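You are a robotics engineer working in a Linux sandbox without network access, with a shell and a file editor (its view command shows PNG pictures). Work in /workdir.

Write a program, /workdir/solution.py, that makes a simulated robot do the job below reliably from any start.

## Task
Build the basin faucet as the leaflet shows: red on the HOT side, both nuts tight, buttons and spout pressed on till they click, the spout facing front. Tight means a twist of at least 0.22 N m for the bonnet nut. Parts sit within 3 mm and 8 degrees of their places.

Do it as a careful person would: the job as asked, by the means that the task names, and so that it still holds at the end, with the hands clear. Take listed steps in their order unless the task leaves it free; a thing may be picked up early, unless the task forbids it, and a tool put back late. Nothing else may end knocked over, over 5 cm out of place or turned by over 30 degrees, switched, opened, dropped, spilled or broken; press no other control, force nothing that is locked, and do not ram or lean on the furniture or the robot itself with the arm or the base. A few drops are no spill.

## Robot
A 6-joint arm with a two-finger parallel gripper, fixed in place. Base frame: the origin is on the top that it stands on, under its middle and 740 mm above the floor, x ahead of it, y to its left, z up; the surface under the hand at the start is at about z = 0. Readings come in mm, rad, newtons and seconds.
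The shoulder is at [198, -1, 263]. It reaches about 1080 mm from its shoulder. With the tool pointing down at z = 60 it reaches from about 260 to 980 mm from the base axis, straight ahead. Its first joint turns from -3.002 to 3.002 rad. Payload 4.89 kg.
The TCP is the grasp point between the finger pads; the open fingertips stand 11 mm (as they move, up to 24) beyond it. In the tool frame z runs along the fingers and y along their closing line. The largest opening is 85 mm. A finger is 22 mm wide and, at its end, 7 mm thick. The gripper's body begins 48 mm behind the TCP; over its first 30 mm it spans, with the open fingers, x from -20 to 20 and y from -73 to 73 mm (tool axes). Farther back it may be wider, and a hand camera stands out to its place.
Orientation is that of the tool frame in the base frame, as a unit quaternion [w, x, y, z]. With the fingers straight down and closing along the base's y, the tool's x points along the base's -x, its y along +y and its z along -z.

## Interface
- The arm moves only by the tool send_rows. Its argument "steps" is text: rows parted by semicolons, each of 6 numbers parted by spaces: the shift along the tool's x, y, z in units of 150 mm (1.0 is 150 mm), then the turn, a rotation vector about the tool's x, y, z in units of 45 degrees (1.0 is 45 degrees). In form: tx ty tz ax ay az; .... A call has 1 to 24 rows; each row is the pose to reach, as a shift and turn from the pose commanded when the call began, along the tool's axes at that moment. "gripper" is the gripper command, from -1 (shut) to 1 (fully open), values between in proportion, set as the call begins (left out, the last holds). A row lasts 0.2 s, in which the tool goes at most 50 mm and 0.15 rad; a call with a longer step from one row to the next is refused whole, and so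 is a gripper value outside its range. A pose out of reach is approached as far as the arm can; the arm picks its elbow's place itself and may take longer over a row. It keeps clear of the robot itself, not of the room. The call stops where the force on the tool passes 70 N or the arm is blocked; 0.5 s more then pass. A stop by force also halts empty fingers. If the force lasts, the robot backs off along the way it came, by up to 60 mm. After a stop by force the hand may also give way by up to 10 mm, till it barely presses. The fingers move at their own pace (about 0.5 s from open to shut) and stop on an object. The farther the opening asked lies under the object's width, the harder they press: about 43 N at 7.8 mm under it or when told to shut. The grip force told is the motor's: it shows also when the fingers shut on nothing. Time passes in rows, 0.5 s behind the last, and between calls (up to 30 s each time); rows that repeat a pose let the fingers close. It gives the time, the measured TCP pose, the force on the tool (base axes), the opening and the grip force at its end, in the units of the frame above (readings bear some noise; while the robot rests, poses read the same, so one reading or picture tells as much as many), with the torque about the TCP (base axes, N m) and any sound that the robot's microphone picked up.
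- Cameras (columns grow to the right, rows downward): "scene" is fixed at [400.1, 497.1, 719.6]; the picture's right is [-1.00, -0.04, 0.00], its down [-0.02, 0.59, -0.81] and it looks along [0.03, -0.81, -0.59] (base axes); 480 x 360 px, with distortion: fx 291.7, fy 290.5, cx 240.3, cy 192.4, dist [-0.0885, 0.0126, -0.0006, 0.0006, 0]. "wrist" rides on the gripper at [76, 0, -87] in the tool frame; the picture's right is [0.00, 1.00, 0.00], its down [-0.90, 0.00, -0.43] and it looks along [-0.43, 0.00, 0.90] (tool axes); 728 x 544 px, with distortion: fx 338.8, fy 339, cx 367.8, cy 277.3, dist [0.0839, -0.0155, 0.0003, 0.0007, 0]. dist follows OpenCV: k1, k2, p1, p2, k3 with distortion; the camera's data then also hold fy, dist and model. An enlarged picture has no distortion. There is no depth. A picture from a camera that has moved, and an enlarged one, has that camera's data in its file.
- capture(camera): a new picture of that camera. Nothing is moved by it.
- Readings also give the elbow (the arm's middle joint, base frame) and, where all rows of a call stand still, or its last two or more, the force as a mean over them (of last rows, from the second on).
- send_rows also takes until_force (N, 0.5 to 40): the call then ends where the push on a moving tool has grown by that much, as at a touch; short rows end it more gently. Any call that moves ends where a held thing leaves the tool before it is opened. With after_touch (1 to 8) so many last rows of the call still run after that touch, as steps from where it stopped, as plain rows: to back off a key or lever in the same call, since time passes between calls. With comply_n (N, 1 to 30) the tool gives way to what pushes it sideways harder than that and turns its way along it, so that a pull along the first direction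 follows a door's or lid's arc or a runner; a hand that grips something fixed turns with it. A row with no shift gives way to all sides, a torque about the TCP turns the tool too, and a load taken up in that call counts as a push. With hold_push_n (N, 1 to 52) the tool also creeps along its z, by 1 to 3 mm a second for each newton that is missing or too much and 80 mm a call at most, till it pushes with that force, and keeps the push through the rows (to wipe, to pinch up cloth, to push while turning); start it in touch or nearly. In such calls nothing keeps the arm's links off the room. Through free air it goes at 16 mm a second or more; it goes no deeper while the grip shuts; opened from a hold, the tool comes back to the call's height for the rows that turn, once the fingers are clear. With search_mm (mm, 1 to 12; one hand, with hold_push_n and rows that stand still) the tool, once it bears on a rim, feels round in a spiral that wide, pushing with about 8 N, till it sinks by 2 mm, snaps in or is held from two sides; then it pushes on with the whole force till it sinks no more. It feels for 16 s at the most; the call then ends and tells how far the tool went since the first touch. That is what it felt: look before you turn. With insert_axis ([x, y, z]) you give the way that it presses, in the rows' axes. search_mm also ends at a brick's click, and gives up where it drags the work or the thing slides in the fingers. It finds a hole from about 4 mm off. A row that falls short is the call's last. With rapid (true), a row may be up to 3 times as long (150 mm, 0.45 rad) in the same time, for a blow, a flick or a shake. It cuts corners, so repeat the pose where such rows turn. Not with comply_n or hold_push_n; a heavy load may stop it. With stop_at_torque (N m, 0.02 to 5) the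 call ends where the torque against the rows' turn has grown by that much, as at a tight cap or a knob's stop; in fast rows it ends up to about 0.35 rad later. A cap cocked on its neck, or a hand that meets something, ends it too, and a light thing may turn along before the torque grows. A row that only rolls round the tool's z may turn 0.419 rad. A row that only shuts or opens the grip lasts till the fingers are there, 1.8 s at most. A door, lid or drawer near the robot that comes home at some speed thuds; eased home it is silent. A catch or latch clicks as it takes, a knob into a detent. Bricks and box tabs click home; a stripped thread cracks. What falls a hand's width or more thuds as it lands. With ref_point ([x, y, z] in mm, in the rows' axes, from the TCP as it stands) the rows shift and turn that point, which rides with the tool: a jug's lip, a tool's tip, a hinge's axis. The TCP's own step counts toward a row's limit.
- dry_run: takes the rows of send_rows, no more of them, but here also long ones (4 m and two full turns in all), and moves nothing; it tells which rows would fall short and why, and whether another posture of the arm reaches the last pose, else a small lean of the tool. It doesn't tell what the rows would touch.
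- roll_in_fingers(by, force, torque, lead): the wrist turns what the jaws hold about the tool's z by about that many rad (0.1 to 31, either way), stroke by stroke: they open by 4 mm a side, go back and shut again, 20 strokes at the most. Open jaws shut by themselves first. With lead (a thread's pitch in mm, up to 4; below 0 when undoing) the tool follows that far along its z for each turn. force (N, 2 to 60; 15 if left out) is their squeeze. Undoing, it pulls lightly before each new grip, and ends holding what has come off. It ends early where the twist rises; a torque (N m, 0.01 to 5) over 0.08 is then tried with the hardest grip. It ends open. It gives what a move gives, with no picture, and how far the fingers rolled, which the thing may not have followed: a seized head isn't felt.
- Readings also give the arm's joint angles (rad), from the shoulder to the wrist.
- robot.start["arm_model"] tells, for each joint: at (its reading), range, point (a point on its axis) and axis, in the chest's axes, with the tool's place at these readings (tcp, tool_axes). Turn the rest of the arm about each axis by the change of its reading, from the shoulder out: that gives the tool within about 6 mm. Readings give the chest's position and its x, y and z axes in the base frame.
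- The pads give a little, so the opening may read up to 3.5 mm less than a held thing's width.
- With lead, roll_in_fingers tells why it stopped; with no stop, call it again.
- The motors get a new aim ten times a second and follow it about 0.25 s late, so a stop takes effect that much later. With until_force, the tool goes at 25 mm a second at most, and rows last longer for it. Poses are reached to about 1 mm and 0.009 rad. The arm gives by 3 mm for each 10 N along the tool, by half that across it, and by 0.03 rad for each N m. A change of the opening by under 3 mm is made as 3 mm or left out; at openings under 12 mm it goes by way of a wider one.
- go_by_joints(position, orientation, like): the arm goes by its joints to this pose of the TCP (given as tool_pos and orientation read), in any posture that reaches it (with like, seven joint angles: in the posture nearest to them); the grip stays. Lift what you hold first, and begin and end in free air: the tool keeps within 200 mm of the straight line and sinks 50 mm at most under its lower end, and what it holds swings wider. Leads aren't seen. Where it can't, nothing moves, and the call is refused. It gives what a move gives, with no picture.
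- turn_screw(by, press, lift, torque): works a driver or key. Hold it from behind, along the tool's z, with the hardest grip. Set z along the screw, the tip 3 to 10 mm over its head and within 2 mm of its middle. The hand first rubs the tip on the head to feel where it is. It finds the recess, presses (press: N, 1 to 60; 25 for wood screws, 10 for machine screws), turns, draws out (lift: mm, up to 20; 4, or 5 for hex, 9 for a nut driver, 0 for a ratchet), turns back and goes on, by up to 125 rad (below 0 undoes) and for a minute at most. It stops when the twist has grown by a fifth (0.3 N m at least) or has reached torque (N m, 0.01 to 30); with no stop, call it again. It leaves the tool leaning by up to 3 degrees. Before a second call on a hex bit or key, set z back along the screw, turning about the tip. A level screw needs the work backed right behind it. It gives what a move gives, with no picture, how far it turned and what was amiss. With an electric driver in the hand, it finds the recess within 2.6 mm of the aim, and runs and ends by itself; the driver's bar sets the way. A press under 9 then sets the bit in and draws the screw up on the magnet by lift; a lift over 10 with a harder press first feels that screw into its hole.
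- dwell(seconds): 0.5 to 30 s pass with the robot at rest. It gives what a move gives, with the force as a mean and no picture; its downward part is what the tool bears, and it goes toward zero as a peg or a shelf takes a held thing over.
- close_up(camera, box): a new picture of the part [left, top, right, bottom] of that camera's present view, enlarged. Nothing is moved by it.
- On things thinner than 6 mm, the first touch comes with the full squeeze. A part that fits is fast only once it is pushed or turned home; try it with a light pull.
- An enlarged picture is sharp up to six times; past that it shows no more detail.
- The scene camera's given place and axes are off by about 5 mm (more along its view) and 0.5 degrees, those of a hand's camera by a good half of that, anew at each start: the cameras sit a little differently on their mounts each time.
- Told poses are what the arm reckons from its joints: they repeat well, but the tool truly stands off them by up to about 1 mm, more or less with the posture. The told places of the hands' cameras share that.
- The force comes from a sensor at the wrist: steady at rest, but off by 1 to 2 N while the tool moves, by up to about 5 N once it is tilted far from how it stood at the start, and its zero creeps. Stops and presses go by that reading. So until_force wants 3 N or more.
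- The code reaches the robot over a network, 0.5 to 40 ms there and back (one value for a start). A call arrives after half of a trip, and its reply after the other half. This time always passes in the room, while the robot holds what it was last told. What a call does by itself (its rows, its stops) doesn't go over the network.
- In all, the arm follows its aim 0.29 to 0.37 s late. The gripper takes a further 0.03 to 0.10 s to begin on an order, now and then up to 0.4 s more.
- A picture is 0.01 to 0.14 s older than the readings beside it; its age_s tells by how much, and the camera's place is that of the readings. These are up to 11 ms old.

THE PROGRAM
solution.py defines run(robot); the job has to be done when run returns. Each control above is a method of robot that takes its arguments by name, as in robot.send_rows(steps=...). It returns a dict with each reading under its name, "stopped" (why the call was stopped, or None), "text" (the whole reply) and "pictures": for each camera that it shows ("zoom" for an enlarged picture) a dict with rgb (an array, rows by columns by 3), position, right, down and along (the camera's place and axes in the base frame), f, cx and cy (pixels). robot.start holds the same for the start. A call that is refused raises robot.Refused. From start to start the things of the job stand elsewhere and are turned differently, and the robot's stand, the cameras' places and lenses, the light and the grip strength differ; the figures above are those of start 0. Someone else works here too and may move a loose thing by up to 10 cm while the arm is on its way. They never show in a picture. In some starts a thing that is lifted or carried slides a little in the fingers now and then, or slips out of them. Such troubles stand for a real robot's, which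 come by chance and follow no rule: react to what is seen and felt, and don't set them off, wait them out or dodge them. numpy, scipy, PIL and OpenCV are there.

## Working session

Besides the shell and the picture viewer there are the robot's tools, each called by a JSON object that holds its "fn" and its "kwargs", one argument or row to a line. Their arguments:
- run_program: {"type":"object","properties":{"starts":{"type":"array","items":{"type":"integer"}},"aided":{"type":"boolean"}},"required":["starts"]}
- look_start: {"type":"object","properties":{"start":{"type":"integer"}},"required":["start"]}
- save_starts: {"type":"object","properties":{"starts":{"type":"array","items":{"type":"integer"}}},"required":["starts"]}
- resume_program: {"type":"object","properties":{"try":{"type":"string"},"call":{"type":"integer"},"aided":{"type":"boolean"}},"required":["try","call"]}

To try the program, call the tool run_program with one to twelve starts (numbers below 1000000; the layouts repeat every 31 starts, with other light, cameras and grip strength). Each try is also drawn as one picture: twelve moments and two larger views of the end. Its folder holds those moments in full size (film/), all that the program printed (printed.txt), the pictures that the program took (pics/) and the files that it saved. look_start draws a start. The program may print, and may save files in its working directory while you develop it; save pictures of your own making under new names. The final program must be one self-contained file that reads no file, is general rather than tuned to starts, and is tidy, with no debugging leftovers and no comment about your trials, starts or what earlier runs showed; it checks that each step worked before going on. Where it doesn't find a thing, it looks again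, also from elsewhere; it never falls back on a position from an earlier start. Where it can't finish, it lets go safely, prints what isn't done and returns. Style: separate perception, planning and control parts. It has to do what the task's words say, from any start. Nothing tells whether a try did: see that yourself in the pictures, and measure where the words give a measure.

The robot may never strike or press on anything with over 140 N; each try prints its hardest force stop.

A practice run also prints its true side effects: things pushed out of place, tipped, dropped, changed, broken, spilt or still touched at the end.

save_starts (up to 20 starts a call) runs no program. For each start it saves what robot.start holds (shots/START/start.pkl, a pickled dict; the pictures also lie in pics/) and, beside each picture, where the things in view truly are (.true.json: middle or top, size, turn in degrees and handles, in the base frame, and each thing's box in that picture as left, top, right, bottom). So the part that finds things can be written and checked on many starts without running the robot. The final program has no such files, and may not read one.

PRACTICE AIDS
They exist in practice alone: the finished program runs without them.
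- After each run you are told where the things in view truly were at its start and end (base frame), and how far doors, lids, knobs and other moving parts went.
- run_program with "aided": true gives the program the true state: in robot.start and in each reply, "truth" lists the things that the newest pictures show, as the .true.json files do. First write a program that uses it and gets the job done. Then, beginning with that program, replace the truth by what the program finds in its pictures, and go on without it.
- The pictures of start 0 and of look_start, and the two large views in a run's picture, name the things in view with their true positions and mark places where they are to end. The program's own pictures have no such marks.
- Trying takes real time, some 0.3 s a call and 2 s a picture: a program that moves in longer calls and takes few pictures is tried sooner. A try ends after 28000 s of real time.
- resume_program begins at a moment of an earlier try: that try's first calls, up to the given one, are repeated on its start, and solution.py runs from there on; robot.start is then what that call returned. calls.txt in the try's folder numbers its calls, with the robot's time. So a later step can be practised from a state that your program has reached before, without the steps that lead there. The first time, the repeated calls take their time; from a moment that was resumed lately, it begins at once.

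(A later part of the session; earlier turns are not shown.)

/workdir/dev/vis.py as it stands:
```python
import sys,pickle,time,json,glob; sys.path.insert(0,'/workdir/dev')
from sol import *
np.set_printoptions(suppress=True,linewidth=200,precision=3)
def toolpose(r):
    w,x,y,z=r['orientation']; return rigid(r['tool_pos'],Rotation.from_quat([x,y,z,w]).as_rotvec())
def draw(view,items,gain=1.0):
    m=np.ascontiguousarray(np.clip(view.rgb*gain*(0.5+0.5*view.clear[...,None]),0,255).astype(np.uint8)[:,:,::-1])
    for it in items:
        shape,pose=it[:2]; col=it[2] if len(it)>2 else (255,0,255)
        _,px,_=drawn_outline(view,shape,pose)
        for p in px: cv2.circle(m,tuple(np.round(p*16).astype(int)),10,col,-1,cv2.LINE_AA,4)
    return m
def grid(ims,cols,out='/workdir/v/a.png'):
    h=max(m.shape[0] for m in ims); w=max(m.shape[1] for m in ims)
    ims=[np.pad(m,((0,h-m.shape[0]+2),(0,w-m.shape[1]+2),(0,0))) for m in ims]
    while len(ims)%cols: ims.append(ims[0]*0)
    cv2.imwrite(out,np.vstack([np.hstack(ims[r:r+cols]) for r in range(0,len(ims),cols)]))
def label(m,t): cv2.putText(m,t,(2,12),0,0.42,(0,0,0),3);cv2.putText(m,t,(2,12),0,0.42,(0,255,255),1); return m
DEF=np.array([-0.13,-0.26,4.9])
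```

```bash
cd /workdir; ls runs | tail -12; cat src/80_skills.py
```

```text
044_start140
044_start141
044_start142
044_start143
044_start144
044_start145
045_start141
045_start142
045_start143
045_start144
045_start146
045_start147
# =====================================================================================================================
# Control: looking, taking and fitting
# =====================================================================================================================

HIGH = 360.0  # above everything on the bench
CALIBRATION_POSES = ((0, HIGH, 0.0), (0, 230, 0.0), (0, 230, 2.1), (0, 230, -2.1), (90, 300, -1.0))  # x, z, roll
SURVEY_SPOTS = ((250, -170), (-250, -170), (-250, 130), (250, 130))
SEARCH_SPOTS = ((0, 120), (-300, 280), (-430, 30), (-300, -100), (0, -80), (300, -100), (430, 30), (300, 280))
SEAL_GRIP = 22.8
TIGHT_TWIST, LEAST_TWIST = 0.3, 0.25  # N m
ATTEMPTS = 9
MOST_PRESS = 50.0
MOST_RISE, MOST_SKEW = 3.2, 0.07
CLICKS, SNAP_FITS = ("snap", "click"), ("red button", "blue button", "spout")


class Worker:
    """The robot at its bench, with what it knows and what it holds."""

    def __init__(self, robot):
        self.arm = Arm(robot)
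        self.camera = Camera(robot, self.arm)
        self.kinematics = self.arm.kinematics
        self.bench, self.grasp = None, None
        self.failed_grasps, self.been_to_seat, self.doubted = 0, False, np.eye(4)

    def planner(self, without=None):
        return Planner(self.bench, self.kinematics, self.arm.aim, without)

    def move(self, poses, opening=None):
        if not self.arm.follow(poses, opening):
            raise Setback(f"the arm stopped on its way ({self.arm.stopped})")

    def route_to(self, tool, opening=None):
        return self.planner().space.route(self.arm.aim, tool, max(round(self.arm.opening), opening or 0),
                                          self.grasp and self.grasp.load)

    def travel(self, tool, opening=None):
        self.move(self.route_to(tool, opening), opening)

    def look_from(self, tool, opening=None):
        """Goes to a viewpoint, or as near to it as the arm gets."""
        self.arm.follow(self.route_to(tool, opening), opening)

    def go_straight(self, tool, step=30.0):
        self.move(paced([self.arm.aim, tool], step, 0.12))

    def rise_clear(self):
        self.arm.line(self.kinematics.within_reach(shifted(self.arm.aim, (HIGH - self.arm.aim[2, 3]) * Z)))

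    # ----- Looking -----------------------------------------------------------------------------------------------

    def find_bench(self):
        """Finds the faucet's body and calibrates the hand camera on it."""
        arm, kinematics = self.arm, self.kinematics
        guesses = [pose[:3, 3] for pose in body_guesses([self.camera.scene])]
        start = heading(arm.pose[:3, 3] - kinematics.shoulder)
        ring = [kinematics.shoulder + 550 * level(start + swing) for swing in np.arange(0.4, 2.5, 0.5)]
        self.rise_clear()
        for place in guesses + ring:
            over = pointing_down((*place[:2], HIGH), heading(place - kinematics.shoulder))
            arm.follow(kinematics.sweep(arm.aim, kinematics.within_reach(over)), MOST_OPENING)
            body = find_body(self.camera.wide(), place)
            if body is not None and self.calibrate(body):
                return
        raise Setback("the faucet's body wasn't found")

    def calibrate(self, body):
        tools, views = [], []
        for x, z, roll in CALIBRATION_POSES:
            tool = self.kinematics.within_reach(self.kinematics.pose(carry(body, (x, 0, z)), -Z, roll))
            self.arm.follow(self.kinematics.sweep(self.arm.aim, tool))
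            tools.append(self.arm.pose)
            views.append(self.camera.zoom(carry(body, 60 * Z), 90))
        self.rise_clear()
        error, mount, body = adjust_camera(views, body)
        if error > 0.35:
            return False
        self.camera.mount, self.bench = mount, Bench(body)
        self.arm.adopt_offset(reading_offset(tools, views))
        return True

    def look_down(self, spot, facing, height=HIGH):
        """A wide view from above a spot, which like the heading is given in the body's frame."""
        tool = self.bench.body @ pointing_down((*spot, height), facing)
        self.look_from(self.kinematics.within_reach(tool), MOST_OPENING)
        return self.camera.wide()

    def survey(self):
        """Maps the bench."""
        bench, views = self.bench, []
        side = np.sign(carry(inverse(bench.body), self.arm.pose[:3, 3])[0]) or 1
        for facing in (np.pi / 2, np.pi / 4, 3 * np.pi / 4):
            views += [self.look_down((side * x, y), facing) for x, y in SURVEY_SPOTS]
            bench.leaflet = find_leaflet(views, bench.body)
            bench.update_rack(views, bench.body[:3, 3], 560)
            if bench.leaflet is not None and bench.rack is not None:
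                break
        for view in views:
            bench.update(view, view.eye, 520)

    def search(self, kind, near):
        """Looks for a part round a place, then all over the table, then on the faucet's body and on the rack."""
        bench = self.bench
        for tool in self.planner().viewpoints(Part("nut", rigid(near * [1, 1, 0])), 260)[:3]:
            self.look_from(tool, MOST_OPENING)
            bench.update(self.camera.wide(), near, 330)
            if bench.candidates(kind):
                return
        for facing, (x, y) in product((np.pi / 2, -np.pi / 2), SEARCH_SPOTS):
            view = self.look_down((x, y - 40 * np.sin(facing)), facing, 320)
            if kind in RACKED:
                bench.update_rack([view], view.eye, 350)
            bench.update(view, view.eye, 450)
            if bench.candidates(kind):
                return
        for stand in (pose for pose in (bench.body, bench.rack) if pose is not None):
            for tool in self.planner().viewpoints(Part("nut", stand), 230)[:4]:
                self.look_from(tool, MOST_OPENING)
                bench.update_tops(self.camera.zoom(carry(stand, 30 * Z), 125), kind, stand[:3, 3])
            if bench.candidates(kind):
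                return
        bench.passed_over.clear()
        if not bench.candidates(kind):
            raise Setback(f"no {kind} was found")

    def close_view(self, part):
        return self.camera.zoom(part.middle, part.shape.radius + 12)

    def sight(self, expected):
        """Goes over a loose part and measures it; None if it isn't there."""
        bench, kind = self.bench, expected.kind
        first, *others = self.planner(expected).viewpoints(expected, 75 if expected in bench.racked() else 125)[:3]
        self.look_from(first, 60)
        wide = self.camera.wide()
        if expected in bench.racked():
            bench.update_rack([wide], expected.middle, 300)
        bench.update(wide, expected.middle, 220)
        part = min(bench.candidates(kind), key=lambda other: gap(other.pose, expected.pose), default=None)
        if part is None or gap(part.pose, expected.pose) > 50:
            return None
        views = [self.close_view(part)]
        seen = (way_up if part.lies_flat else pinpoint)(views[0], part)
        if kind in (*RACKED, "seal") or seen.lean > 0.1 or seen.score < 0.7 or self.failed_grasps:
            for tool in others:
                self.look_from(tool)
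                views.append(self.close_view(part))
            fits = [fit_freely(views, way) for way in ([seen] if part.lies_flat else part.both_ways())]
            seen = max(fits, key=lambda fit: fit.score + 0.025 * fit.pose[:3, 2] @ expected.pose[:3, 2])
            if seen.score < 0.38 and others and kind not in RACKED:
                propped = fit_propped(views, seen)
                seen = propped if propped.score > 0.45 and bench.fitted_at(propped) is None else seen
        if seen.score < (0.55 if seen.is_lying_chrome else 0.25):
            bench.forget(part)
            return None
        part.pose = seen.pose
        return part

    def find(self, kind):
        near = self.arm.pose[:3, 3]
        for _ in range(6):
            if not self.bench.candidates(kind):
                self.search(kind, near)
            expected = self.bench.candidates(kind)[0]
            part, near = self.sight(expected), expected.middle
            if part is not None:
                return part
        raise Setback(f"no {kind} was seen clearly")

    def views_of_seat(self, seat, most_rise):
        """Close views of a seat and of so much above it from one side after another, first from where the hand is."""
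        pose, planner = seat.poses(self.bench.body, most_rise / 2)[0], self.planner()
        expected, here = Part(seat.kind, pose), self.arm.pose
        tools = planner.viewpoints(expected, 60)[:4]
        if gap(here, pose) < 30 and planner.space.hidden(expected, carry(here, CAMERA_AT)) < 0.4:
            tools = [None] + [tool for tool in tools if angle_between(tool[:3, 0], here[:3, 0]) > 0.5]
        for tool in tools:
            if tool is not None:
                self.look_from(tool, 60)
            yield self.camera.zoom(expected.middle, expected.shape.radius + most_rise / 2 + 8)

    def inspect(self, seat, most_rise=8):
        """The part that stands on a seat or up to so far above it, if there is one. Unless it is clearly down, it is
        looked at from more sides, and the slender rod is felt for."""
        stances, views = seat.stances(self.bench.body), []
        for view in self.views_of_seat(seat, most_rise):
            views.append(view)
            part = (rod_in_guide(views, stances[0], most_rise) if seat.kind == "rod"
                    else part_on_axis(views, seat.kind, stances, most_rise))
            if part.score > 0.45 and self.is_down(part, seat) and (len(views) > 2 or seat.kind != "rod"):
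                return part
        if seat.kind == "rod":
            return self.feel_for(part, seat)
        return part if part.score > 0.3 else None

    def feel_for(self, part, seat):
        """The part at the height at which the shut fingertips meet its top, if they do."""
        part = Part(part.kind, shifted(part.pose, -self.rise(part, seat) * Z))
        tool = self.reach_down(carry(part.pose, part.shape.top * Z), 0, 35)
        self.arm.line(shifted(tool, -5 * Z), 2.5, until_force=5)
        rise = self.arm.pose[2, 3] - tool[2, 3]
        self.go_straight(shifted(tool, 45 * Z), 10)
        return Part(part.kind, shifted(part.pose, rise * Z)) if rise > -MOST_RISE else None

    def rise(self, part, seat):
        return carry(inverse(self.bench.body), part.pose[:3, 3])[2] - seat.at[2]

    def is_down(self, part, seat):
        """Whether a part is as far down as it goes before it is screwed or pressed on."""
        return part is not None and self.rise(part, seat) < MOST_RISE + (0 if seat.kind == "seal" else seat.rest)

    def is_home(self, part, seat):
        return part is not None and self.rise(part, seat) < MOST_RISE

    # ----- Taking and carrying -----------------------------------------------------------------------------------

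    def take(self, part, seat):
        """Grips a part and lifts it. Each failure brings another grasp to the fore, and several another part."""
        arm, grasps = self.arm, self.planner(part).grasps(part, seat)
        first = self.failed_grasps % max(1, len(grasps))
        self.failed_grasps += 1
        if self.failed_grasps > 3:
            self.bench.passed_over.append(part)
        for grasp in grasps[first:] + grasps[:first]:
            tool = grasp.tool_for(part.pose)
            way = self.route_to(standoff(tool, part), grasp.opening)
            if arm.can_follow([*way, tool]):
                break
        else:
            part.score /= 2
            if part in self.bench.loose and part not in self.bench.racked():
                self.drag_clear(part)
            raise Setback(f"there was no room to take the {part.kind}")
        self.move(way, grasp.opening)
        seen = self.last_look(part)
        tool = grasp.tool_for(seen.pose)
        outer = standoff(tool, seen)
        self.go_straight(outer)
        if not arm.line(tool, 5, until_force=6) and separation(arm.pose, tool) > 2.5:
            self.go_straight(outer)
            raise Setback(f"the fingers met something on their way to the {part.kind}")
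        width = arm.pinch(SEAL_GRIP) if part.kind == "seal" else arm.grip(0)
        if abs(width + 0.5 - grasp.width) > 3.5:
            arm.grip(grasp.opening)
            self.go_straight(outer)
            raise Setback(f"the fingers closed to {width:.0f} mm and missed the {part.kind}")
        self.bench.forget(part)
        self.bench.passed_over.clear()
        self.grasp = replace(grasp, load=Part(part.kind, inverse(arm.pose) @ seen.pose), closed_to=width)
        self.failed_grasps = 0
        if not seen.is_lying_chrome:
            self.check_load(3.5)
        lifted = shifted(arm.aim, 32 * (seen.pose[:3, 2] if seen.lean < 0.2 else Z))
        self.go_straight(outer if depth_under_plate(seen) else lifted, 12)

    def last_look(self, part):
        """The part as it is seen from just before it. If that look fails twice at one place, the earlier ones count."""
        seen = pinpoint(self.close_view(part), part)
        if seen.score > 0.25 and gap(seen.pose, part.pose) < 4:
            return seen
        if gap(self.doubted, part.pose) < 3:
            return part
        self.doubted = part.pose
        raise Setback(f"the {part.kind} is no longer where it was")

    def drag_clear(self, part):
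        """Draws a hemmed-in part a little way towards the open with the shut fingertips."""
        arm = self.arm
        tool, way = self.planner(part).drag(part)
        self.travel(shifted(tool, 30 * Z), 0)
        if not arm.line(shifted(tool, -6 * Z), 2.5, until_force=4) and gap(arm.pose, tool) < 4:
            arm.push([shifted(arm.aim, reach * way) for reach in np.linspace(0, DRAG, 16)], 5)
        self.go_straight(shifted(arm.aim, 50 * Z), 10)

    def held(self):
        return Part(self.grasp.load.kind, self.arm.pose @ self.grasp.load.pose)

    def check_load(self, leeway=1.8):
        """Looks how the held part sits in the hand and tells whether that is as before. A part that has slid will be
        set down and taken anew, but for one that can't stand on the table."""
        grasp, expected, tool, opening = self.grasp, self.held(), self.arm.pose, self.arm.opening
        view, tall = self.close_view(expected), expected.kind in RACKED
        seen, slid = fit_in_hand(view, expected, tool), fit_slipped(view, expected, tool)
        if opening < 1.5 or expected.kind == "seal" and max(seen.score, slid.score) < 0.2:
            self.grasp = None
            raise Setback(f"the {expected.kind} slipped out of the fingers")
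        steady = (abs(opening - grasp.closed_to) < 0.9 and seen.score > 0.33
                  and np.linalg.norm(seen.middle - expected.middle) < leeway + tall
                  and (slid.score < seen.score + 0.25 or np.linalg.norm(slid.middle - expected.middle) < 4))
        if not steady:
            grasp.can_fit, grasp.closed_to = tall and slid.score > 0.4, opening
            seen = slid if slid.score > 0.4 else Part(seen.kind, shifted(expected.pose, -SAG / 2 * Z))
        grasp.load = Part(seen.kind, inverse(tool) @ seen.pose)
        return steady

    def bring(self, seat):
        """Carries the held part to over its seat, or over a free spot if it has to be taken anew."""
        near = self.held().middle
        for _ in range(4):
            placing = self.planner().placing(self.grasp, seat, near)
            if placing is None:
                break
            hover = shifted(placing.pose, (seat.hover - placing.pose[2, 3] if placing.on_seat else 30) * Z)
            self.been_to_seat |= placing.on_seat
            self.travel(self.grasp.tool_for(hover))
            if not placing.on_seat or self.check_load():
                self.go_straight(self.grasp.tool_for(hover))
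                return placing
            self.go_straight(shifted(self.arm.aim, SAG * Z))
        raise Setback(f"no way was found to set the {seat.kind} down")

    def set_down(self, placing):
        """Lowers the held part onto the table and lets go of it."""
        self.lower(placing.pose, 4, SAG)
        self.bench.loose.append(Part(self.release(placing.opening).kind, placing.pose, LEAST_SCORE))

    # ----- Fitting -----------------------------------------------------------------------------------------------

    def height_over(self, pose):
        return self.held().pose[2, 3] - pose[2, 3]

    def lower(self, pose, push, beyond=3.5):
        """Lowers the held part to a pose and a little beyond, or till it bears with this force."""
        self.arm.shift(-(self.height_over(pose) + beyond) * Z, 4, until_force=push)

    def insert(self, seat, pose):
        """Lowers the held part onto its seat, feeling for the way in where it catches."""
        arm, slack = self.arm, max(2.5, 0.7 * seat.mouth - 1)
        if seat.kind == "seal":
            return self.lower(pose, 12, 0)
        self.lower(pose, 5)
        for reach in (0, 2, 3, 4):
            if abs(arm.opening - self.grasp.closed_to) > 1.5:
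                raise Setback(f"the {seat.kind} slid in the fingers")
            height = self.height_over(pose)
            if height < 2.5 or reach and height < slack or arm.heard(*CLICKS):
                return
            if reach and seat.kind in RACKED and height > seat.mouth + 4:
                self.allow_for_sag(height - seat.mouth)
                raise Setback(f"the {seat.kind} hangs {height - seat.mouth:.0f} mm lower than it was taken")
            if reach:
                arm.push([arm.aim] * 3, 12, search_mm=reach)
            self.lower(pose, 12 if reach else 7)
        if self.height_over(pose) > slack:
            self.grasp.can_fit = seat.kind in RACKED
            raise Setback(f"the {seat.kind} stuck {self.height_over(pose):.0f} mm above its seat")

    def allow_for_sag(self, sag):
        """Takes in that the held part has been felt to hang so much lower than it was thought to."""
        held = self.held()
        self.grasp.load = Part(held.kind, inverse(self.arm.pose) @ shifted(held.pose, -sag * Z))

    def lean_rod(self, pose):
        """Sets the rod against one side of its guide, where it stays upright instead of tipping across."""
        off_axis = (carry(self.held().pose, KNOB.middle) - pose[:3, 3]) * [1, 1, 0]
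        self.go_straight(shifted(self.arm.aim, 3 * Z))
        self.go_straight(shifted(self.arm.aim, 4 * self.arm.aim[:3, 1] - off_axis))
        self.arm.shift(-6 * Z, 3, until_force=5)

    def press(self, travel):
        """Pushes down, harder each time, till something clicks."""
        deepest = self.arm.aim[2, 3] - travel
        for push in (12, 20, 30, 40):
            if not self.arm.heard(*CLICKS):
                self.arm.shift((deepest - 0.4 * push - self.arm.aim[2, 3]) * Z, 2.5, until_force=push)
        if not self.arm.heard(*CLICKS):
            self.arm.push([self.arm.aim] * 15, MOST_PRESS)

    def release(self, opening):
        part, self.grasp = self.held(), None
        self.arm.grip(opening)
        self.go_straight(standoff(self.arm.aim, part))
        return part

    def reach_down(self, point, opening, height, without=None):
        """Brings the fingertips to so high over a point and returns the pose that has them at it."""
        tool = self.planner(without).fingertips_at(point, opening)[0]
        self.travel(shifted(tool, height * Z), opening)
        return tool

    def press_button(self, button):
        """Presses a button home with the tips of the shut fingers."""
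        tool = self.reach_down(carry(button.pose, (button.shape.top + 5) * Z), 0, 15, button)
        self.go_straight(tool)
        self.press(10)
        self.go_straight(shifted(tool, 25 * Z))

    def rub_seal_on(self):
        """Circles the shut fingertips on the spigot's end, which works a seal that has caught there over it."""
        arm = self.arm
        tool = self.reach_down(carry(self.bench.body, (*SPIGOT_AT, SPIGOT_TOP + 2)), 0, 25)
        arm.line(tool, 2.5, until_force=5)
        middle = arm.aim
        arm.push([shifted(middle, 3 * level(step * np.pi / 4)) for step in range(22)] + [middle] * 2, 10)
        self.go_straight(shifted(tool, 35 * Z), 10)

    def push_seal_down(self, seat):
        """Runs the fingertips down both sides of the spigot."""
        tool = self.reach_down(carry(self.bench.body, seat.at + SHAPES["seal"].top * Z), 19, 35)
        self.arm.line(tool, 3, until_force=8)
        self.go_straight(shifted(tool, 45 * Z), 10)

    def tighten(self, nut):
        """Runs a nut down its thread stroke by stroke and pulls it tight."""
        arm, (band,) = self.arm, BANDS["nut"]
        middle, opening = carry(nut.pose, band.spot), band.width + 11
        start, stroke = self.planner(nut).stroke(middle, fingertip(band.width) - band.depth, opening)
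        turned, twist, whole_way = 0.0, 0.0, 2 * np.pi * THREAD_LENGTH / THREAD_PITCH
        self.travel(shifted(start, 45 * Z), opening)
        arm.line(start, 5, until_force=6)
        while twist < LEAST_TWIST and turned < 2 * whole_way:
            arm.swing(middle, -swung(start, arm.aim))
            self.go_straight(shifted(start, -THREAD_LENGTH * min(1, turned / whole_way) * Z))
            idle = arm.twist_about(middle)
            if abs(arm.grip(band.width - 3) + 0.5 - band.width) > 2:
                arm.grip(opening)
                break
            ran_freely = arm.swing(middle, stroke - 0.15, stop_at_torque=0.15)
            if not ran_freely or turned > whole_way:
                twist = self.pull_tight(middle, stroke + 0.05 - swung(start, arm.aim), idle)
            turned += max(0.3, swung(start, arm.aim))
            arm.grip(opening)
        self.go_straight(shifted(arm.aim, 60 * Z))
        if twist < LEAST_TWIST:
            raise Setback("the nut didn't come tight")

    def pull_tight(self, middle, most_angle, idle):
        """Turns the nut in small steps with a firm grip and returns its twist, beyond the sensor's idle reading."""
        arm, start, twists = self.arm, self.arm.aim, [0.0]
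        arm.grip(0)
        while twists[-1] < TIGHT_TWIST and swung(start, arm.aim) < most_angle:
            arm.swing(middle, 0.01 if twists[-1] > 0.12 else 0.02)
            twists.append(arm.twist_about(middle) - idle)
            if len(twists) > 9 and max(twists[-4:]) < max(twists[:-4]) + 0.02:
                break
        return twists[-1]

    def skew(self, handle):
        return wrap(heading(handle.pose[:3, 0]) - heading(self.bench.body[:3, 0]), np.pi / 2)

    def square_up(self, handle):
        """Turns a fitted handle till its arms are square to the body."""
        arm, grasps = self.arm, self.planner(self.bench.fitted_at(handle)).ways_to_take(handle, 0.0)
        if not grasps:
            raise Setback("there is no room to turn the handle")
        tool = grasps[0].tool_for(handle.pose)
        self.travel(shifted(tool, 50 * Z), grasps[0].opening)
        arm.line(tool, 5, until_force=6)
        arm.grip(grasps[0].width - 3)
        arm.swing(handle.middle, self.skew(handle), stop_at_torque=0.3)
        arm.grip(grasps[0].opening)
        self.go_straight(shifted(arm.aim, 50 * Z))

    def put_on(self, seat, part):
        """Takes a part to its seat, by way of the table if it has to be gripped anew."""
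        for _ in range(6):
            if self.grasp is None:
                self.take(part or self.find(seat.kind), seat)
            placing, part = self.bring(seat), None
            if placing.on_seat:
                break
            self.set_down(placing)
        else:
            raise Setback(f"the {seat.kind} couldn't be taken in a way to fit it")
        self.insert(seat, placing.pose)
        if seat.kind == "spout":
            self.press(22)
        elif seat.kind == "rod":
            self.lean_rod(placing.pose)
        self.release(placing.opening)

    def make_fast(self, seat):
        """Sees to it that the part on a seat is home, tight or clicked in."""
        part = self.inspect(seat)
        if seat.kind == "seal":
            for remedy in (self.rub_seal_on, partial(self.push_seal_down, seat)) * 2:
                if not self.is_home(part, seat):
                    remedy()
                    part = self.inspect(seat)
        if not self.is_down(part, seat):
            raise Setback(f"the {seat.kind} isn't down on its seat")
        if seat.kind == "nut":
            self.tighten(part)
            part = self.inspect(seat)
        elif "button" in seat.kind and not self.arm.heard(*CLICKS):
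            self.press_button(part)
            part = self.inspect(seat)
        elif seat.kind == "handle" and abs(self.skew(part)) > MOST_SKEW:
            self.square_up(part)
            part = self.inspect(seat)
        if not self.is_home(part, seat) or seat.kind == "handle" and abs(self.skew(part)) > MOST_SKEW:
            raise Setback(f"the {seat.kind} isn't home")
        if seat.kind in SNAP_FITS and not self.arm.heard(*CLICKS):
            raise Setback(f"the {seat.kind} didn't click")

    def build_in(self, seat):
        """Does one step of the leaflet. After a setback it goes on from what it then finds."""
        self.arm.sounds.clear()
        self.failed_grasps, self.been_to_seat = 0, False
        for attempt in range(ATTEMPTS):
            try:
                if attempt:
                    self.recover()
                there = self.inspect(seat, 30) if self.been_to_seat and self.grasp is None else None
                if not self.is_down(there, seat) and (there is None or seat.kind != "seal"):
                    self.put_on(seat, there)
                self.make_fast(seat)
                self.bench.fitted.append(Part(seat.kind, seat.poses(self.bench.body)[0]))
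                return
            except (Setback, self.arm.robot.Refused) as setback:
                print(f"{seat.name}: {setback}")
        raise Setback(f"the {seat.name} failed {ATTEMPTS} times")

    def recover(self):
        """Gets the hand clear after a setback, and finds out whether it still holds its part."""
        arm = self.arm
        if arm.opening < 1.5 or "left the tool" in (arm.stopped or ""):
            self.grasp = None
        arm.line(self.kinematics.within_reach(shifted(arm.aim, 40 * Z)), 10)
        if self.grasp is not None:
            self.check_load()

    def check_handles(self):
        """Squares up any handle that the later work has turned."""
        for seat in LEAFLET_STEPS:
            part = self.inspect(seat) if seat.kind == "handle" else None
            if part is not None and abs(self.skew(part)) > MOST_SKEW:
                self.square_up(part)

    def let_go(self):
        """Sets down what the hand still holds and takes the hand clear of the work."""
        self.recover()
        placing = self.grasp and self.planner().on_table(self.grasp, self.held().middle)
        if placing:
            self.travel(self.grasp.tool_for(shifted(placing.pose, 30 * Z)))
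            self.set_down(placing)
        self.rise_clear()
```

```bash
cd /workdir; cat src/40_parts.py
```

```text
# =====================================================================================================================
# Perception: finding the parts
# =====================================================================================================================

SIGNATURES = {"red": ("red cartridge", "red button"), "blue": ("blue cartridge", "blue button"),
              "white": ("cover", "handle"), "brass": ("nut",), "rubber": ("seal",)}
REVERSIBLE = ("nut", "cover", "handle", "red button", "blue button")
SURE_SCORE, LEAST_SCORE = 0.6, 0.35


@dataclass(eq=False)
class Part:
    kind: str
    pose: np.ndarray
    score: float = 1.0

    @property
    def shape(self):
        return SHAPES[self.kind]

    @property
    def is_lying_chrome(self):
        return self.kind in CORES and self.lean > 0.9

    @property
    def lies_flat(self):
        return self.kind in REVERSIBLE and not 0.3 < self.lean < 2.8

    def both_ways(self):
        """Itself and, if its ends are easily mistaken for each other, itself turned end for end."""
        turned = Part(self.kind, self.pose @ rigid(self.shape.top * Z) @ UPSIDE_DOWN)
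        return [self, turned] if self.kind in REVERSIBLE else [self]

    @property
    def look(self):
        """The shape that pictures show of it."""
        return CORES[self.kind] if self.is_lying_chrome else self.shape

    @property
    def middle(self):
        return carry(self.pose, self.shape.middle)

    @property
    def hull(self):
        return carry(self.pose, self.shape.hull)

    @property
    def lean(self):
        return angle_between(self.pose[:3, 2], Z)


@cache
def resting_poses(kind, upright):
    """The poses in which a part can rest at the origin of a level surface: standing, or else in any other way."""
    turns = np.radians(np.arange(0, 90, 10)) if kind == "handle" else [0.0]
    if upright:
        return [rigid(turn=angle * Z) for angle in turns]
    poses = []
    for lean in np.radians(TOPPLED_LEANS[kind]):
        pose = rigid(turn=lean * X)
        pose = shifted(pose, -carry(pose, SHAPES[kind].skin[0])[:, 2].min() * Z)
        poses += [rigid(turn=angle * Z) @ pose for angle in (ANY_SPIN if lean < 3 and kind not in RACKED else turns)]
    return poses


def spots_of(view, material):
    """Pixels in the middle of small patches of a material."""
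    patch = cv2.GaussianBlur(view.materials[material] * (1 - view.materials["table"]) * view.clear, (0, 0), 1.0)
    mask = cv2.morphologyEx((patch > 0.35).astype(np.uint8), cv2.MORPH_CLOSE, np.ones((5, 5), np.uint8))
    count, labels, stats, middles = cv2.connectedComponentsWithStats(mask)
    spots = []
    for label in range(1, count):
        scale = view.scale_at(view.on_level(middles[label], 10)[0])
        length = stats[label, 2:4].max() / scale
        if stats[label, cv2.CC_STAT_AREA] > max(12, 30 * scale ** 2) and length < 140:
            pixels = np.argwhere(labels == label)[:, ::-1].astype(np.float32)
            pieces = int(np.ceil(length / 70))
            spots += list(cv2.kmeans(pixels, pieces, None, (cv2.TERM_CRITERIA_MAX_ITER, 10, 0), 1,
                                     cv2.KMEANS_PP_CENTERS)[2])
    return spots


def best_part(view, pixel, kinds, floor):
    """The part on a surface of this height that explains the picture best round this pixel."""
    point = view.on_level(pixel, floor + 15)[0]
    window = view.window(point, 78, np.clip(1.4 * view.scale_at(point), 1.2, 2.0))
    found = []
    for upright in (True, False):
        for kind in kinds:
            shape, rough = SHAPES[kind], []
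            for pose in resting_poses(kind, upright):
                middle = carry(pose, shape.middle)
                start = shifted(pose, view.on_level(pixel, floor + middle[2])[0] - middle)
                rough.append(slide(window, shape, start, 16, floor == 0))
            for _, pose in sorted(rough, key=lambda fit: -fit[0])[:2]:
                pose = refine([window], shape, pose, (2, 2, 0.01, 1e-4, 1e-4, 0.1), 2.5)[1]
                score = slide(window, shape, pose, 0.5, floor == 0)[0]
                found.append(Part(kind, pose, score if upright else 0.9 * score))
        if any(part.score > SURE_SCORE for part in found):
            break
    return max(found, key=by_score)


def by_score(part):
    return part.score


def distinct(parts):
    """Drops the parts that would lie inside a likelier one."""
    kept = []
    for part in sorted(parts, key=by_score, reverse=True):
        if all(np.linalg.norm((part.middle - other.middle)[:2]) > 17 for other in kept):
            kept.append(part)
    return kept


def parts_in(view, kinds, inside, floor=0.0):
    """The parts of these kinds that a view shows on a level surface, at places which pass this test."""
    found = []
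    for material, signed in SIGNATURES.items():
        wanted = [kind for kind in signed if kind in kinds]
        for pixel in spots_of(view, material) if wanted else ():
            if inside(view.on_level(pixel, floor + 10)[0]) and not any(covers(view, part, pixel) for part in found):
                found.append(best_part(view, pixel, wanted, floor))
    return distinct([part for part in found if part.score > LEAST_SCORE])


def streak(kind, pose, eye):
    """Points within the bright core of a lying spout or rod as seen from the eye, and points just off the part."""
    radii = SPINES[kind][:, 3:]
    points = carry(pose, SPINES[kind][:, :3]) + 0.35 * radii * Z
    along = unit(np.gradient(points, axis=0))
    aside = unit(np.cross(along, eye - points))
    ends = [points[[0, -1]] + beyond * along[[0, -1]] * [[-1], [1]] for beyond in (5, 6, 7)]
    return (np.vstack([points + share * radii * aside for share in (-0.45, 0.45)]),
            np.vstack([points + side * (radii + 1.5) * aside for side in (-1, 1)] + ends))


def lying_chrome(view, kind, middle, radius, floor=0):
    """The likeliest place of the spout or the rod, lying about level at this height round a place."""
    overhead, height, found = Overhead([view], middle, radius, 1.5), floor + 10, []
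    allowed = (overhead.layer("white", height) > 0.7) & ~overhead.near("white", height, 14, 0.7)
    for pose in resting_poses(kind, False):
        pose = shifted(pose, -carry(pose, (0, 0, 108)) * [1, 1, 0])
        inside, outside = (points * [1, 1, 0] + height * Z for points in streak(kind, pose, 1e4 * Z))
        pattern = (("white", inside), ("-white", outside))
        for score, place in overhead.find(pattern, np.radians(np.arange(0, 360, 2.5)), allowed):
            found.append(Part(kind, shifted(place @ pose, floor * Z), score ** 2))
    return max(found, key=by_score, default=None)


def trace_core(views, part, spreads):
    """A lying spout or rod, shifted and turned by about these spreads to where it runs along its bright core."""
    windows, pivot = [view.window(part.middle, part.shape.radius + 30, 1.5) for view in views], rigid(part.middle)

    def moved(change):
        return pivot @ rigid(*(change * spreads).reshape(2, 3)) @ inverse(pivot) @ part.pose

    def agreement(change, brights):
        shares = []
        for window, bright in zip(windows, brights):
            inside, outside = (sample(bright, window.project(points[None])).mean()
                               for points in streak(part.kind, moved(change), window.eye))
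            shares.append(inside * (1 - outside))
        return np.mean(shares)

    change = np.zeros(6)
    for blur in (7, 3, 1):
        brights = [cv2.GaussianBlur(0.4 + (window.materials["white"] - 0.4) * window.clear, (0, 0), blur) for window in windows]
        change = minimize(lambda trial: 0.003 * trial @ trial - agreement(trial, brights), change, method="Nelder-Mead",
                          options={"initial_simplex": change + 0.1 * blur * np.vstack([np.zeros(6), np.eye(6)]),
                                   "xatol": 0.02, "fatol": 1e-3}).x
    return Part(part.kind, moved(change), float(agreement(change, brights)))


def covers(view, part, pixel):
    hull = cv2.convexHull(view.project(carry(part.pose, part.shape.skin[0][::5])).astype(np.float32))
    return part.score > 0.45 and cv2.pointPolygonTest(hull, tuple(map(float, pixel)), True) > -2


def has_gone(view, part):
    """Whether the view shows bare table where the part was."""
    points = carry(part.pose, part.look.face(carry(inverse(part.pose), view.eye))[0])
    points = points[view.shows(points)]
    return len(points) > 60 and sample(view.materials["table"], view.project(points[None])).mean() > 0.75


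def part_on_rack(views, kind, rack):
    """The spout or the rod at its place on the rack, turned and leaning as the views show it."""
    shape, pose = SHAPES[kind], rack @ rigid(RACKED[kind])
    views = [view for view in views if view.shows(carry(pose, shape.hull)).mean() > 0.3]
    if kind == "spout":
        windows = [view.window(carry(pose, 90 * Z), 130, 1.2) for view in views]
        pose = max((pose @ rigid(turn=angle * Z) @ rigid(turn=0.04 * Y) for angle in np.radians(np.arange(0, 360, 6))),
                   key=lambda pose: sum(slide(window, shape, pose, 3)[0] for window in windows))
    score = 0.0
    for reach in (5, 2) if views else ():
        score, pose = refine(views, shape, pose, (2, 2, 0.3, 0.05, 0.05, 0.1 if kind == "spout" else 1e-4), reach, pose)
    return Part(kind, pose, score)


def spin_spread(part):
    """How freely a fit may turn a part about the vertical; a round one that stands shows no such turn."""
    return 0.1 if part.kind in ("handle", "spout") or 0.5 < part.lean < 2.6 else 1e-4


def pinpoint(view, part):
    """The part as a close view shows it, shifted on its level from where it is expected."""
    if part.is_lying_chrome:
        return trace_core([view], part, np.array([4, 4, 0, 0, 0, 0.04]))
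    rough = slide(view.window(part.middle, part.shape.radius + 12, 2.5), part.shape, part.pose, 5)[1]
    score, pose = refine([view], part.shape, rough, (2, 2, 0.01, 1e-4, 1e-4, spin_spread(part) / 3))
    return Part(part.kind, pose, score)


def fit_freely(views, part):
    """The part as close views from several sides show it, however it leans. If it was taken to stand straight, a
    lean has to fit clearly better."""
    if part.is_lying_chrome:
        level_fit, free_fit = (trace_core(views, part, np.array([8, 8, 10 * free, 0.2 * free, 0.2 * free, 0.1]))
                               for free in (0, 1))
        return free_fit if free_fit.score > level_fit.score + 0.04 else level_fit
    fits = []
    for lean, reaches in product((0.08, 1e-4) if part.lean < 0.01 else (0.08,), ((2,), (5, 2), (9, 5, 2))):
        pose = part.pose
        for reach in reaches:
            score, pose = refine(views, part.shape, pose, (3, 3, 2, lean, lean, spin_spread(part)), reach)
        fits.append((score - lean, Part(part.kind, pose, score)))
    return max(fits, key=lambda fit: fit[0])[1]


def fit_propped(views, part):
    """The part as close views from several sides show it, if it may be propped up in any way near its place."""
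    shape, options = part.shape, []
    windows = [view.window(part.middle, shape.radius + 30, 1.2) for view in views]
    for lean, spin in product(np.radians(np.arange(15, 166, 25)), ANY_SPIN):
        pose = rigid(part.middle, spin * Z) @ rigid(turn=lean * Y) @ rigid(-shape.middle)
        scores, poses = zip(*(slide(window, shape, pose, 25) for window in windows))
        rays = unit([carry(slid, shape.middle) - view.eye for slid, view in zip(poses, views)])
        across = np.eye(3) - rays[:, :, None] * rays[:, None]
        middle = np.linalg.solve(across.sum(0), sum(matrix @ view.eye for matrix, view in zip(across, views)))
        options.append(Part(part.kind, shifted(pose, middle - part.middle), sum(scores)))
    fits = [fit_freely(views, option) for option in sorted(options, key=by_score)[-3:]]
    return max((fit for fit in fits if -3 < fit.hull[:, 2].min() < 90), key=by_score, default=part)


def fit_in_hand(view, part, tool):
    """A held part as a close view shows it, if it has only settled between the pads."""
    shape = part.look
    spreads = (1.5, 0.7, 0.05, 0.003, 0.02 if shape.radius > 33 else 0.004, spin_spread(part) / 10)
    fits = [refine([view], shape, shifted(part.pose, aside * tool[:3, 0]), spreads, 1.2, tool @ rigid(15 * Z))
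            for aside in (0, -1.5, 1.5)]
    score, pose = max(fits, key=lambda fit: fit[0])
    return Part(part.kind, pose, np.sqrt(score * slide(view.window(part.middle, shape.radius + 10, 2.5), shape, pose, 1)[0]))


def fit_slipped(view, part, tool):
    """A held part as a close view shows it, if it may have slid down or, less likely, swung between the pads."""
    pads, shape = tool @ rigid(15 * Z), part.look
    window = view.window(part.middle, shape.radius + 35, 2.5)

    def rated(score, pose):
        return Part(part.kind, pose, score * (1 - 0.6 * angle_between(pose[:3, 2], part.pose[:3, 2])))

    swings = np.linspace(-0.48, 0.48, 9) * (0.4 if part.kind in RACKED else 1)
    swung = [pads @ rigid(turn=swing * Y) @ inverse(pads) @ part.pose for swing in swings]
    rough = [rated(*slide(window, shape, shifted(pose, -sink * Z), 3))
             for pose in swung for sink in np.arange(-3, min(shape.radius, SAG + 3), 3)]
    fits = []
    for guess in sorted(rough, key=by_score)[-5:]:
        score, pose = refine([view], shape, guess.pose, (1.0, 0.7, 1.5, 0.005, 0.06, spin_spread(part) / 10), 1.5, pads)
        fits.append(rated(np.sqrt(score * slide(window, shape, pose, 1)[0]), pose))
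    return max(fits, key=by_score)


def way_up(view, part):
    """A part that lies flat, as a close view shows it. It is upside down unless it clearly looks more like standing;
    a handle is so if its upper face shows the countersink of its bore."""
    standing, overturned = (pinpoint(view, way) for way in sorted(part.both_ways(), key=lambda way: way.lean))
    if part.kind != "handle":
        return standing if standing.score > overturned.score + 0.12 else overturned
    rings = [[carry(overturned.pose, radius * level(angle)) for angle in np.arange(0, 6.2, 0.2)] for radius in (5.1, 7.5)]
    inner, outer = np.log(sample(view.smooth, view.project(rings)).sum(2) + 1)
    return overturned if np.median(np.abs(inner - outer)) > 0.055 else standing


def part_on_axis(views, kind, poses, most_rise):
    """A part that stands at one of these poses or up to so far above it, as the two best of these views show it."""
    shape = SHAPES[kind]
    middle = carry(poses[0], shape.middle + most_rise / 2 * Z)
    windows = [view.window(middle, shape.radius + most_rise / 2 + 6, 3.0) for view in views]
    poses = [shifted(pose, rise * Z) for pose in poses for rise in np.arange(0, most_rise + 1, 2)]
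    likelihoods = np.array([[slide(window, shape, pose, 1)[0] for window in windows] for pose in poses])
    best = np.sort(likelihoods)[:, -2:].mean(1).argmax()
    chosen, pose = np.argsort(likelihoods[best])[-2:], poses[best]
    lean = 0.03 if kind == "spout" else 0.005
    spreads = (0.5, 0.5, 2, lean, lean, spin_spread(Part(kind, pose)))
    score, pose = refine([views[index] for index in chosen], shape, pose, spreads, 1.5, pose)
    return Part(kind, pose, np.sqrt(likelihoods[best, chosen].mean() * score))


def rod_in_guide(views, pose, most_rise):
    """The rod that leans in its guide at this pose or up to so far above it, going by where its knob is seen."""
    middle, aside, votes = carry(pose, KNOB.middle), np.arange(-10, 10.1, 0.5), []
    places = (middle + lattice(aside, aside, np.arange(-1, most_rise, 0.5))).reshape(len(aside), -1, 3)
    for view in views:
        window = view.window(middle, 48, 3.0)
        scores = likeness(window, KNOB, pose, 100, False).astype(np.float32)
        votes.append(sample(scores, window.project(places) - window.project(middle) + 100).ravel())
    votes = np.sort(votes, 0)[-max(2, len(views) - 1):].mean(0)
    knob = places.reshape(-1, 3)[votes.argmax()]
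    axis = unit(knob - carry(pose, 14 * Z))
    return Part("rod", frame(X, axis, knob - KNOB.middle[2] * axis), float(votes.max()))
```

```bash
cd /workdir; cat runs/045_start144/printed.txt | cut -c1-200 | tail -20; cat runs/045_start147/printed.txt | cut -c1-200 | tail; grep -n -i "rod" runs/045_start144/trace.txt | cut -c1-260 | head -60; cat dev/lg.py; cat dev/x_fault.py
```

```text
spout: (injected)
lift rod: (injected)
lift rod: the rod is no longer where it was
lift rod: the fingers closed to 0 mm and missed the rod
lift rod: the fingers closed to 0 mm and missed the rod
lift rod: the fingers closed to 0 mm and missed the rod
lift rod: the fingers closed to 0 mm and missed the rod
FAILED the lift rod failed 6 times
spout: (injected)
lift rod: (injected)
lift rod: the rod is no longer where it was
lift rod: the fingers closed to 0 mm and missed the rod
lift rod: the fingers closed to 0 mm and missed the rod
lift rod: the fingers closed to 0 mm and missed the rod
lift rod: the fingers closed to 0 mm and missed the rod
FAILED the lift rod failed 6 times
4:[23 43s] part_on_rack  -> rod@[-259.1   76.4    3.8] lean2.4 q0.67 
6:[23 43s] bench nut[-261 -134]0.86, nut[-188  -38]0.82, blue bu[ 57 110]0.69, seal[-341  -64]0.69, cover[177 -65]0.58, red car[-346  170]0.57, rod[-257   78]0.55, spout[-218  134]0.41
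7:[23 43s] bench nut[-261 -134]0.77, nut[-188  -38]0.74, blue bu[ 58 110]0.73, blue ca[-24 169]0.66, red but[163 167]0.66, handle[224  58]0.65, seal[-341  -64]0.62, cover[177 -65]0.53, red car[-346  170]0.52, rod[-257   78]0.49, spout[-218  134]0.37, cover[192
8:[23 43s] bench handle[332  43]0.79, handle[224  58]0.79, red but[161 167]0.71, blue bu[ 56 109]0.67, nut[-188  -38]0.66, cover[313 152]0.62, blue ca[-24 169]0.60, cover[177 -65]0.47, rod[-257   78]0.44, spout[-218  134]0.33, cover[192 235]0.27 L90
11:[26 65s] bench nut[-261 -133]0.80, seal[-341  -64]0.79, nut[-188  -38]0.60, rod[-257   78]0.40
45:[52 107s] part_on_rack  -> rod@[-256.6   77.6    3.9] lean1.0 q0.57 
46:[52 107s] bench nut[-188  -39]0.60, red car[-346  170]0.53, rod[-256   78]0.52, blue ca[-24 169]0.48, spout[-220  135]0.48
70:[81 182s] bench handle[224  59]0.82, cover[177 -65]0.80, nut[-188  -39]0.77, blue bu[ 57 110]0.76, nut[-262 -134]0.75, red but[162 166]0.67, blue ca[-24 169]0.63, rod[-256   78]0.47
72:[83 187s] bench nut[-188  -38]0.77, blue bu[ 58 110]0.74, handle[224  59]0.74, cover[177 -65]0.72, nut[-262 -134]0.67, blue ca[-24 170]0.64, red but[162 166]0.61, rod[-256   78]0.42
74:[85 194s] bench blue bu[ 57 110]0.78, handle[223  59]0.77, blue ca[-25 169]0.70, nut[-188  -38]0.70, red but[161 166]0.65, cover[177 -65]0.64, nut[-262 -134]0.60, rod[-256   78]0.38
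77:[87 202s] part_on_rack  -> rod@[-255.8   75.8    3.8] lean2.2 q0.65 
78:[87 202s] bench blue bu[ 58 110]0.84, handle[224  59]0.78, handle[333  43]0.77, red but[164 167]0.72, nut[-188  -39]0.69, cover[177 -66]0.68, blue ca[-25 169]0.63, red car[-347  169]0.60, rod[-256   78]0.58, nut[-262 -134]0.54, cover[313 153]0.53, cover[192
80:[89 212s] bench red car[-346  170]0.81, blue bu[ 58 110]0.76, blue ca[-23 169]0.70, nut[-188  -39]0.62, rod[-256   78]0.52, nut[-262 -134]0.49
83:[91 217s] part_on_rack  -> rod@[-257.6   77.8    3.8] lean1.5 q0.36 
84:[91 217s] bench nut[-187  -38]0.74, red car[-346  170]0.73, spout[-370 -177]0.70 L92, nut[-260 -133]0.70, rod[-259   77]0.32
116:[120 291s]    truth [('ft rod', (-255.9, 79.4), 4.0, 2, -162.0), ('e rack', (-280.9, 69.4), 0.0, 0, -162.0)]
117:[120 291s] part_on_rack  -> rod@[-258.5   77.     3.9] lean2.3 q0.50 
118:[120 291s] bench nut[-260 -132]0.78, red car[-347  170]0.69, nut[-187  -38]0.60, rod[-257   79]0.45
119:[121 291s]    truth [('ft rod', (-255.9, 79.4), 4.0, 2, -162.0), ('e rack', (-280.9, 69.4), 0.0, 0, -162.0)]
120:[121 291s] pinpoint  -> rod@[-258.2   77.1    3.9] lean2.3 q0.50 
121:[123 296s]    truth [('ft rod', (-255.9, 79.4), 4.0, 2, -162.0), ('e rack', (-280.9, 69.4), 0.0, 0, -162.0)]
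122:[125 299s]    truth [('ft rod', (-255.9, 79.4), 4.0, 2, -162.0), ('e rack', (-280.9, 69.4), 0.0, 0, -162.0)]
123:[125 299s] fit_freely  -> rod@[-257.6   76.9    5.1] lean2.2 q0.46 
124:[125 299s] grasps rod@[-257.6   76.9    5.1] lean2.2 q0.45 lift rod -> [Grasp(c3.2 o31 w13 fit1 tilt0 [  0.    -0.   119.63]), Grasp(c3.2 o31 w13 fit1 tilt0 [  0.    -0.   119.63]), Grasp(c3.2 o31 w13 fit1 tilt0 [  0.     0.   119.63])] 
125:[128 303s]    truth [('ft rod', (-255.9, 79.4), 4.0, 2, -162.0)]
126:[128 303s] pinpoint  -> rod@[-257.7   77.     5.1] lean2.2 q0.50 
130:[132 308s]    truth [('ft rod', (-255.9, 79.4), 4.0, 2, -162.0)]
131:[132 308s] fit_in_hand  -> rod@[-257.7   77.7    5.1] lean2.2 q0.52 
132:[132 308s] fit_slipped  -> rod@[-264.5   80.6    2.1] lean3.6 q0.64 
146:[149 339s] inspect lift rod 30 -> rod@[ 0.3 18.9 64.8] lean6.2 q1.00 (1.5s)
147:[149 339s] grasps rod@[ 0.3 18.9 64.8] lean6.2 q1.00 lift rod -> [Grasp(c3.7 o31 w13 fit1 tilt0 [  0.    -0.   119.63]), Grasp(c6.6 o31 w13 fit1 tilt0 [  0.     0.   119.63]), Grasp(c54.5 o31 w13 fit1 tilt0 [  0.     0.   119.63])] 
150:[152 341s] pinpoint  -> rod@[ 4.6 17.6 64.8] lean6.2 q0.20 
151:[152 341s] SETBACK the rod is no longer where it was
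157:[163 362s] inspect lift rod 30 -> rod@[ 0.3 18.8 63.2] lean6.2 q1.00 
158:[163 362s] grasps rod@[ 0.3 18.8 63.2] lean6.2 q1.00 lift rod -> [Grasp(c4.0 o31 w13 fit1 tilt0 [  0.    -0.   119.63]), Grasp(c6.2 o31 w13 fit1 tilt0 [  0.     0.   119.63]), Grasp(c54.9 o31 w13 fit1 tilt0 [  0.     0.   119.63])] 
161:[166 364s] pinpoint  -> rod@[-0.8 13.  63.2] lean6.2 q0.14 
166:[171 372s] SETBACK the fingers closed to 0 mm and missed the rod
173:[183 394s] inspect lift rod 30 -> rod@[ 0.4 19.  62.8] lean6.2 q1.00 
174:[183 394s] grasps rod@[ 0.4 19.  62.8] lean6.2 q1.00 lift rod -> [Grasp(c3.7 o31 w13 fit1 tilt0 [  0.    -0.   119.63]), Grasp(c6.7 o31 w13 fit1 tilt0 [  0.     0.   119.63]), Grasp(c54.7 o31 w13 fit1 tilt0 [  0.     0.   119.63])] 
176:[186 397s] pinpoint  -> rod@[ 3.  21.8 62.8] lean6.2 q0.24 
181:[191 405s] SETBACK the fingers closed to 0 mm and missed the rod
187:[202 425s] inspect lift rod 30 -> rod@[ 0.1 18.4 62. ] lean5.1 q1.00 
188:[202 425s] grasps rod@[ 0.1 18.4 62. ] lean5.1 q1.00 lift rod -> [Grasp(c4.1 o31 w13 fit1 tilt0 [  0.     0.   119.63]), Grasp(c4.1 o31 w13 fit1 tilt0 [  0.    -0.   119.63]), Grasp(c6.4 o31 w13 fit1 tilt0 [  0.     0.   119.63])] 
190:[206 433s] pinpoint  -> rod@[ 1.2 17.6 62. ] lean5.1 q0.19 
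195:[211 442s] SETBACK the fingers closed to 0 mm and missed the rod
201:[222 461s] inspect lift rod 30 -> rod@[ 0.  18.3 63.3] lean5.0 q1.00 (1.5s)
202:[222 461s] grasps rod@[ 0.  18.3 63.3] lean5.0 q1.00 lift rod -> [Grasp(c3.9 o31 w13 fit1 tilt0 [  0.     0.   119.63]), Grasp(c4.3 o31 w13 fit1 tilt0 [  0.    -0.   119.63]), Grasp(c6.2 o31 w13 fit1 tilt0 [  0.     0.   119.63])] 
204:[226 470s] pinpoint  -> rod@[ 3.8 17.1 63.3] lean5.0 q0.19 
209:[231 478s] SETBACK the fingers closed to 0 mm and missed the rod
210:[231 478s] SETBACK the lift rod failed 6 times
from vis import *
def load(run): return pickle.load(open(f'/workdir/runs/{run}/log.pkl','rb'))
def view_of(e):
    p=dict(e['pic']); p['rgb']=cv2.imdecode(e['jpg'],1)
    v=View.of(p); v.pose=v.pose@e['mount']; v.learn_table_colour(e['table'])
    for box in hand_boxes(round(e['opening']))[:FINGER_BOXES]: v.cover(carry(e['tool'],box_corners(box)),0.5 if p.get('dist') is None else 2)
    return v
def bench_of(e):
    b=e['bench']; B=Bench(b['body']); B.rack=b['rack']; B.leaflet=b['leaflet']
    B.loose=[Part(*p) for p in b['loose']]; B.fitted=[Part(*p) for p in b['fitted']]; return B
def entry(L,n): return next(e for e in L if e['n']==n)
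def calls(run,word):
    return [int(l.split()[0][1:]) for l in open(f'/workdir/runs/{run}/trace.txt') if word in l]

# ---- fault injection: FAULTS = {step index: [faults]}
import random as _rnd
_PLAN={'cur':[]}
_mv=Worker.travel
def _travel(self,tool,opening=None):
    arm=self.arm
    if self.grasp and _PLAN['cur'] and self.grasp.can_fit:
        f=_PLAN['cur'].pop(0)
        if f=='drop' or isinstance(f,tuple):
            way=self.route_to(tool,opening); k=max(2,int(len(way)*(f[0] if isinstance(f,tuple) else _R.uniform(0.15,0.85))))
            arm.rows(way[:min(k,24)],None)
            arm.rows(paced([arm.aim,way[min(min(k,24)+2,len(way)-1)]],30,0.13),self.grasp.closed_to+14)
            _p('INJECT drop',_b(self.held().pose[:3,3]))
            arm.rows([arm.aim]*4); arm.grip(0); arm.stopped='the held thing left the tool'
            raise Setback('(injected)')
        if f:
            _p('INJECT slide',f)
            self.grasp.load=Part(self.grasp.load.kind,inverse(arm.pose)@shifted(self.held().pose,f*Z))
    _mv(self,tool,opening)
Worker.travel=_travel
def _run(robot):
    global _R
    _R=_rnd.Random(int(abs(robot.start['tool_pos'][0])*10)+SEED)
    w=Worker(robot); w.find_bench(); w.survey()
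    for i,seat in enumerate(LEAFLET_STEPS):
        if i not in FAULTS: continue
        _PLAN['cur']=list(FAULTS[i])
        try: w.build_in(seat)
        except Setback as e:
            print('FAILED',e)
            break
    w.let_go()
```

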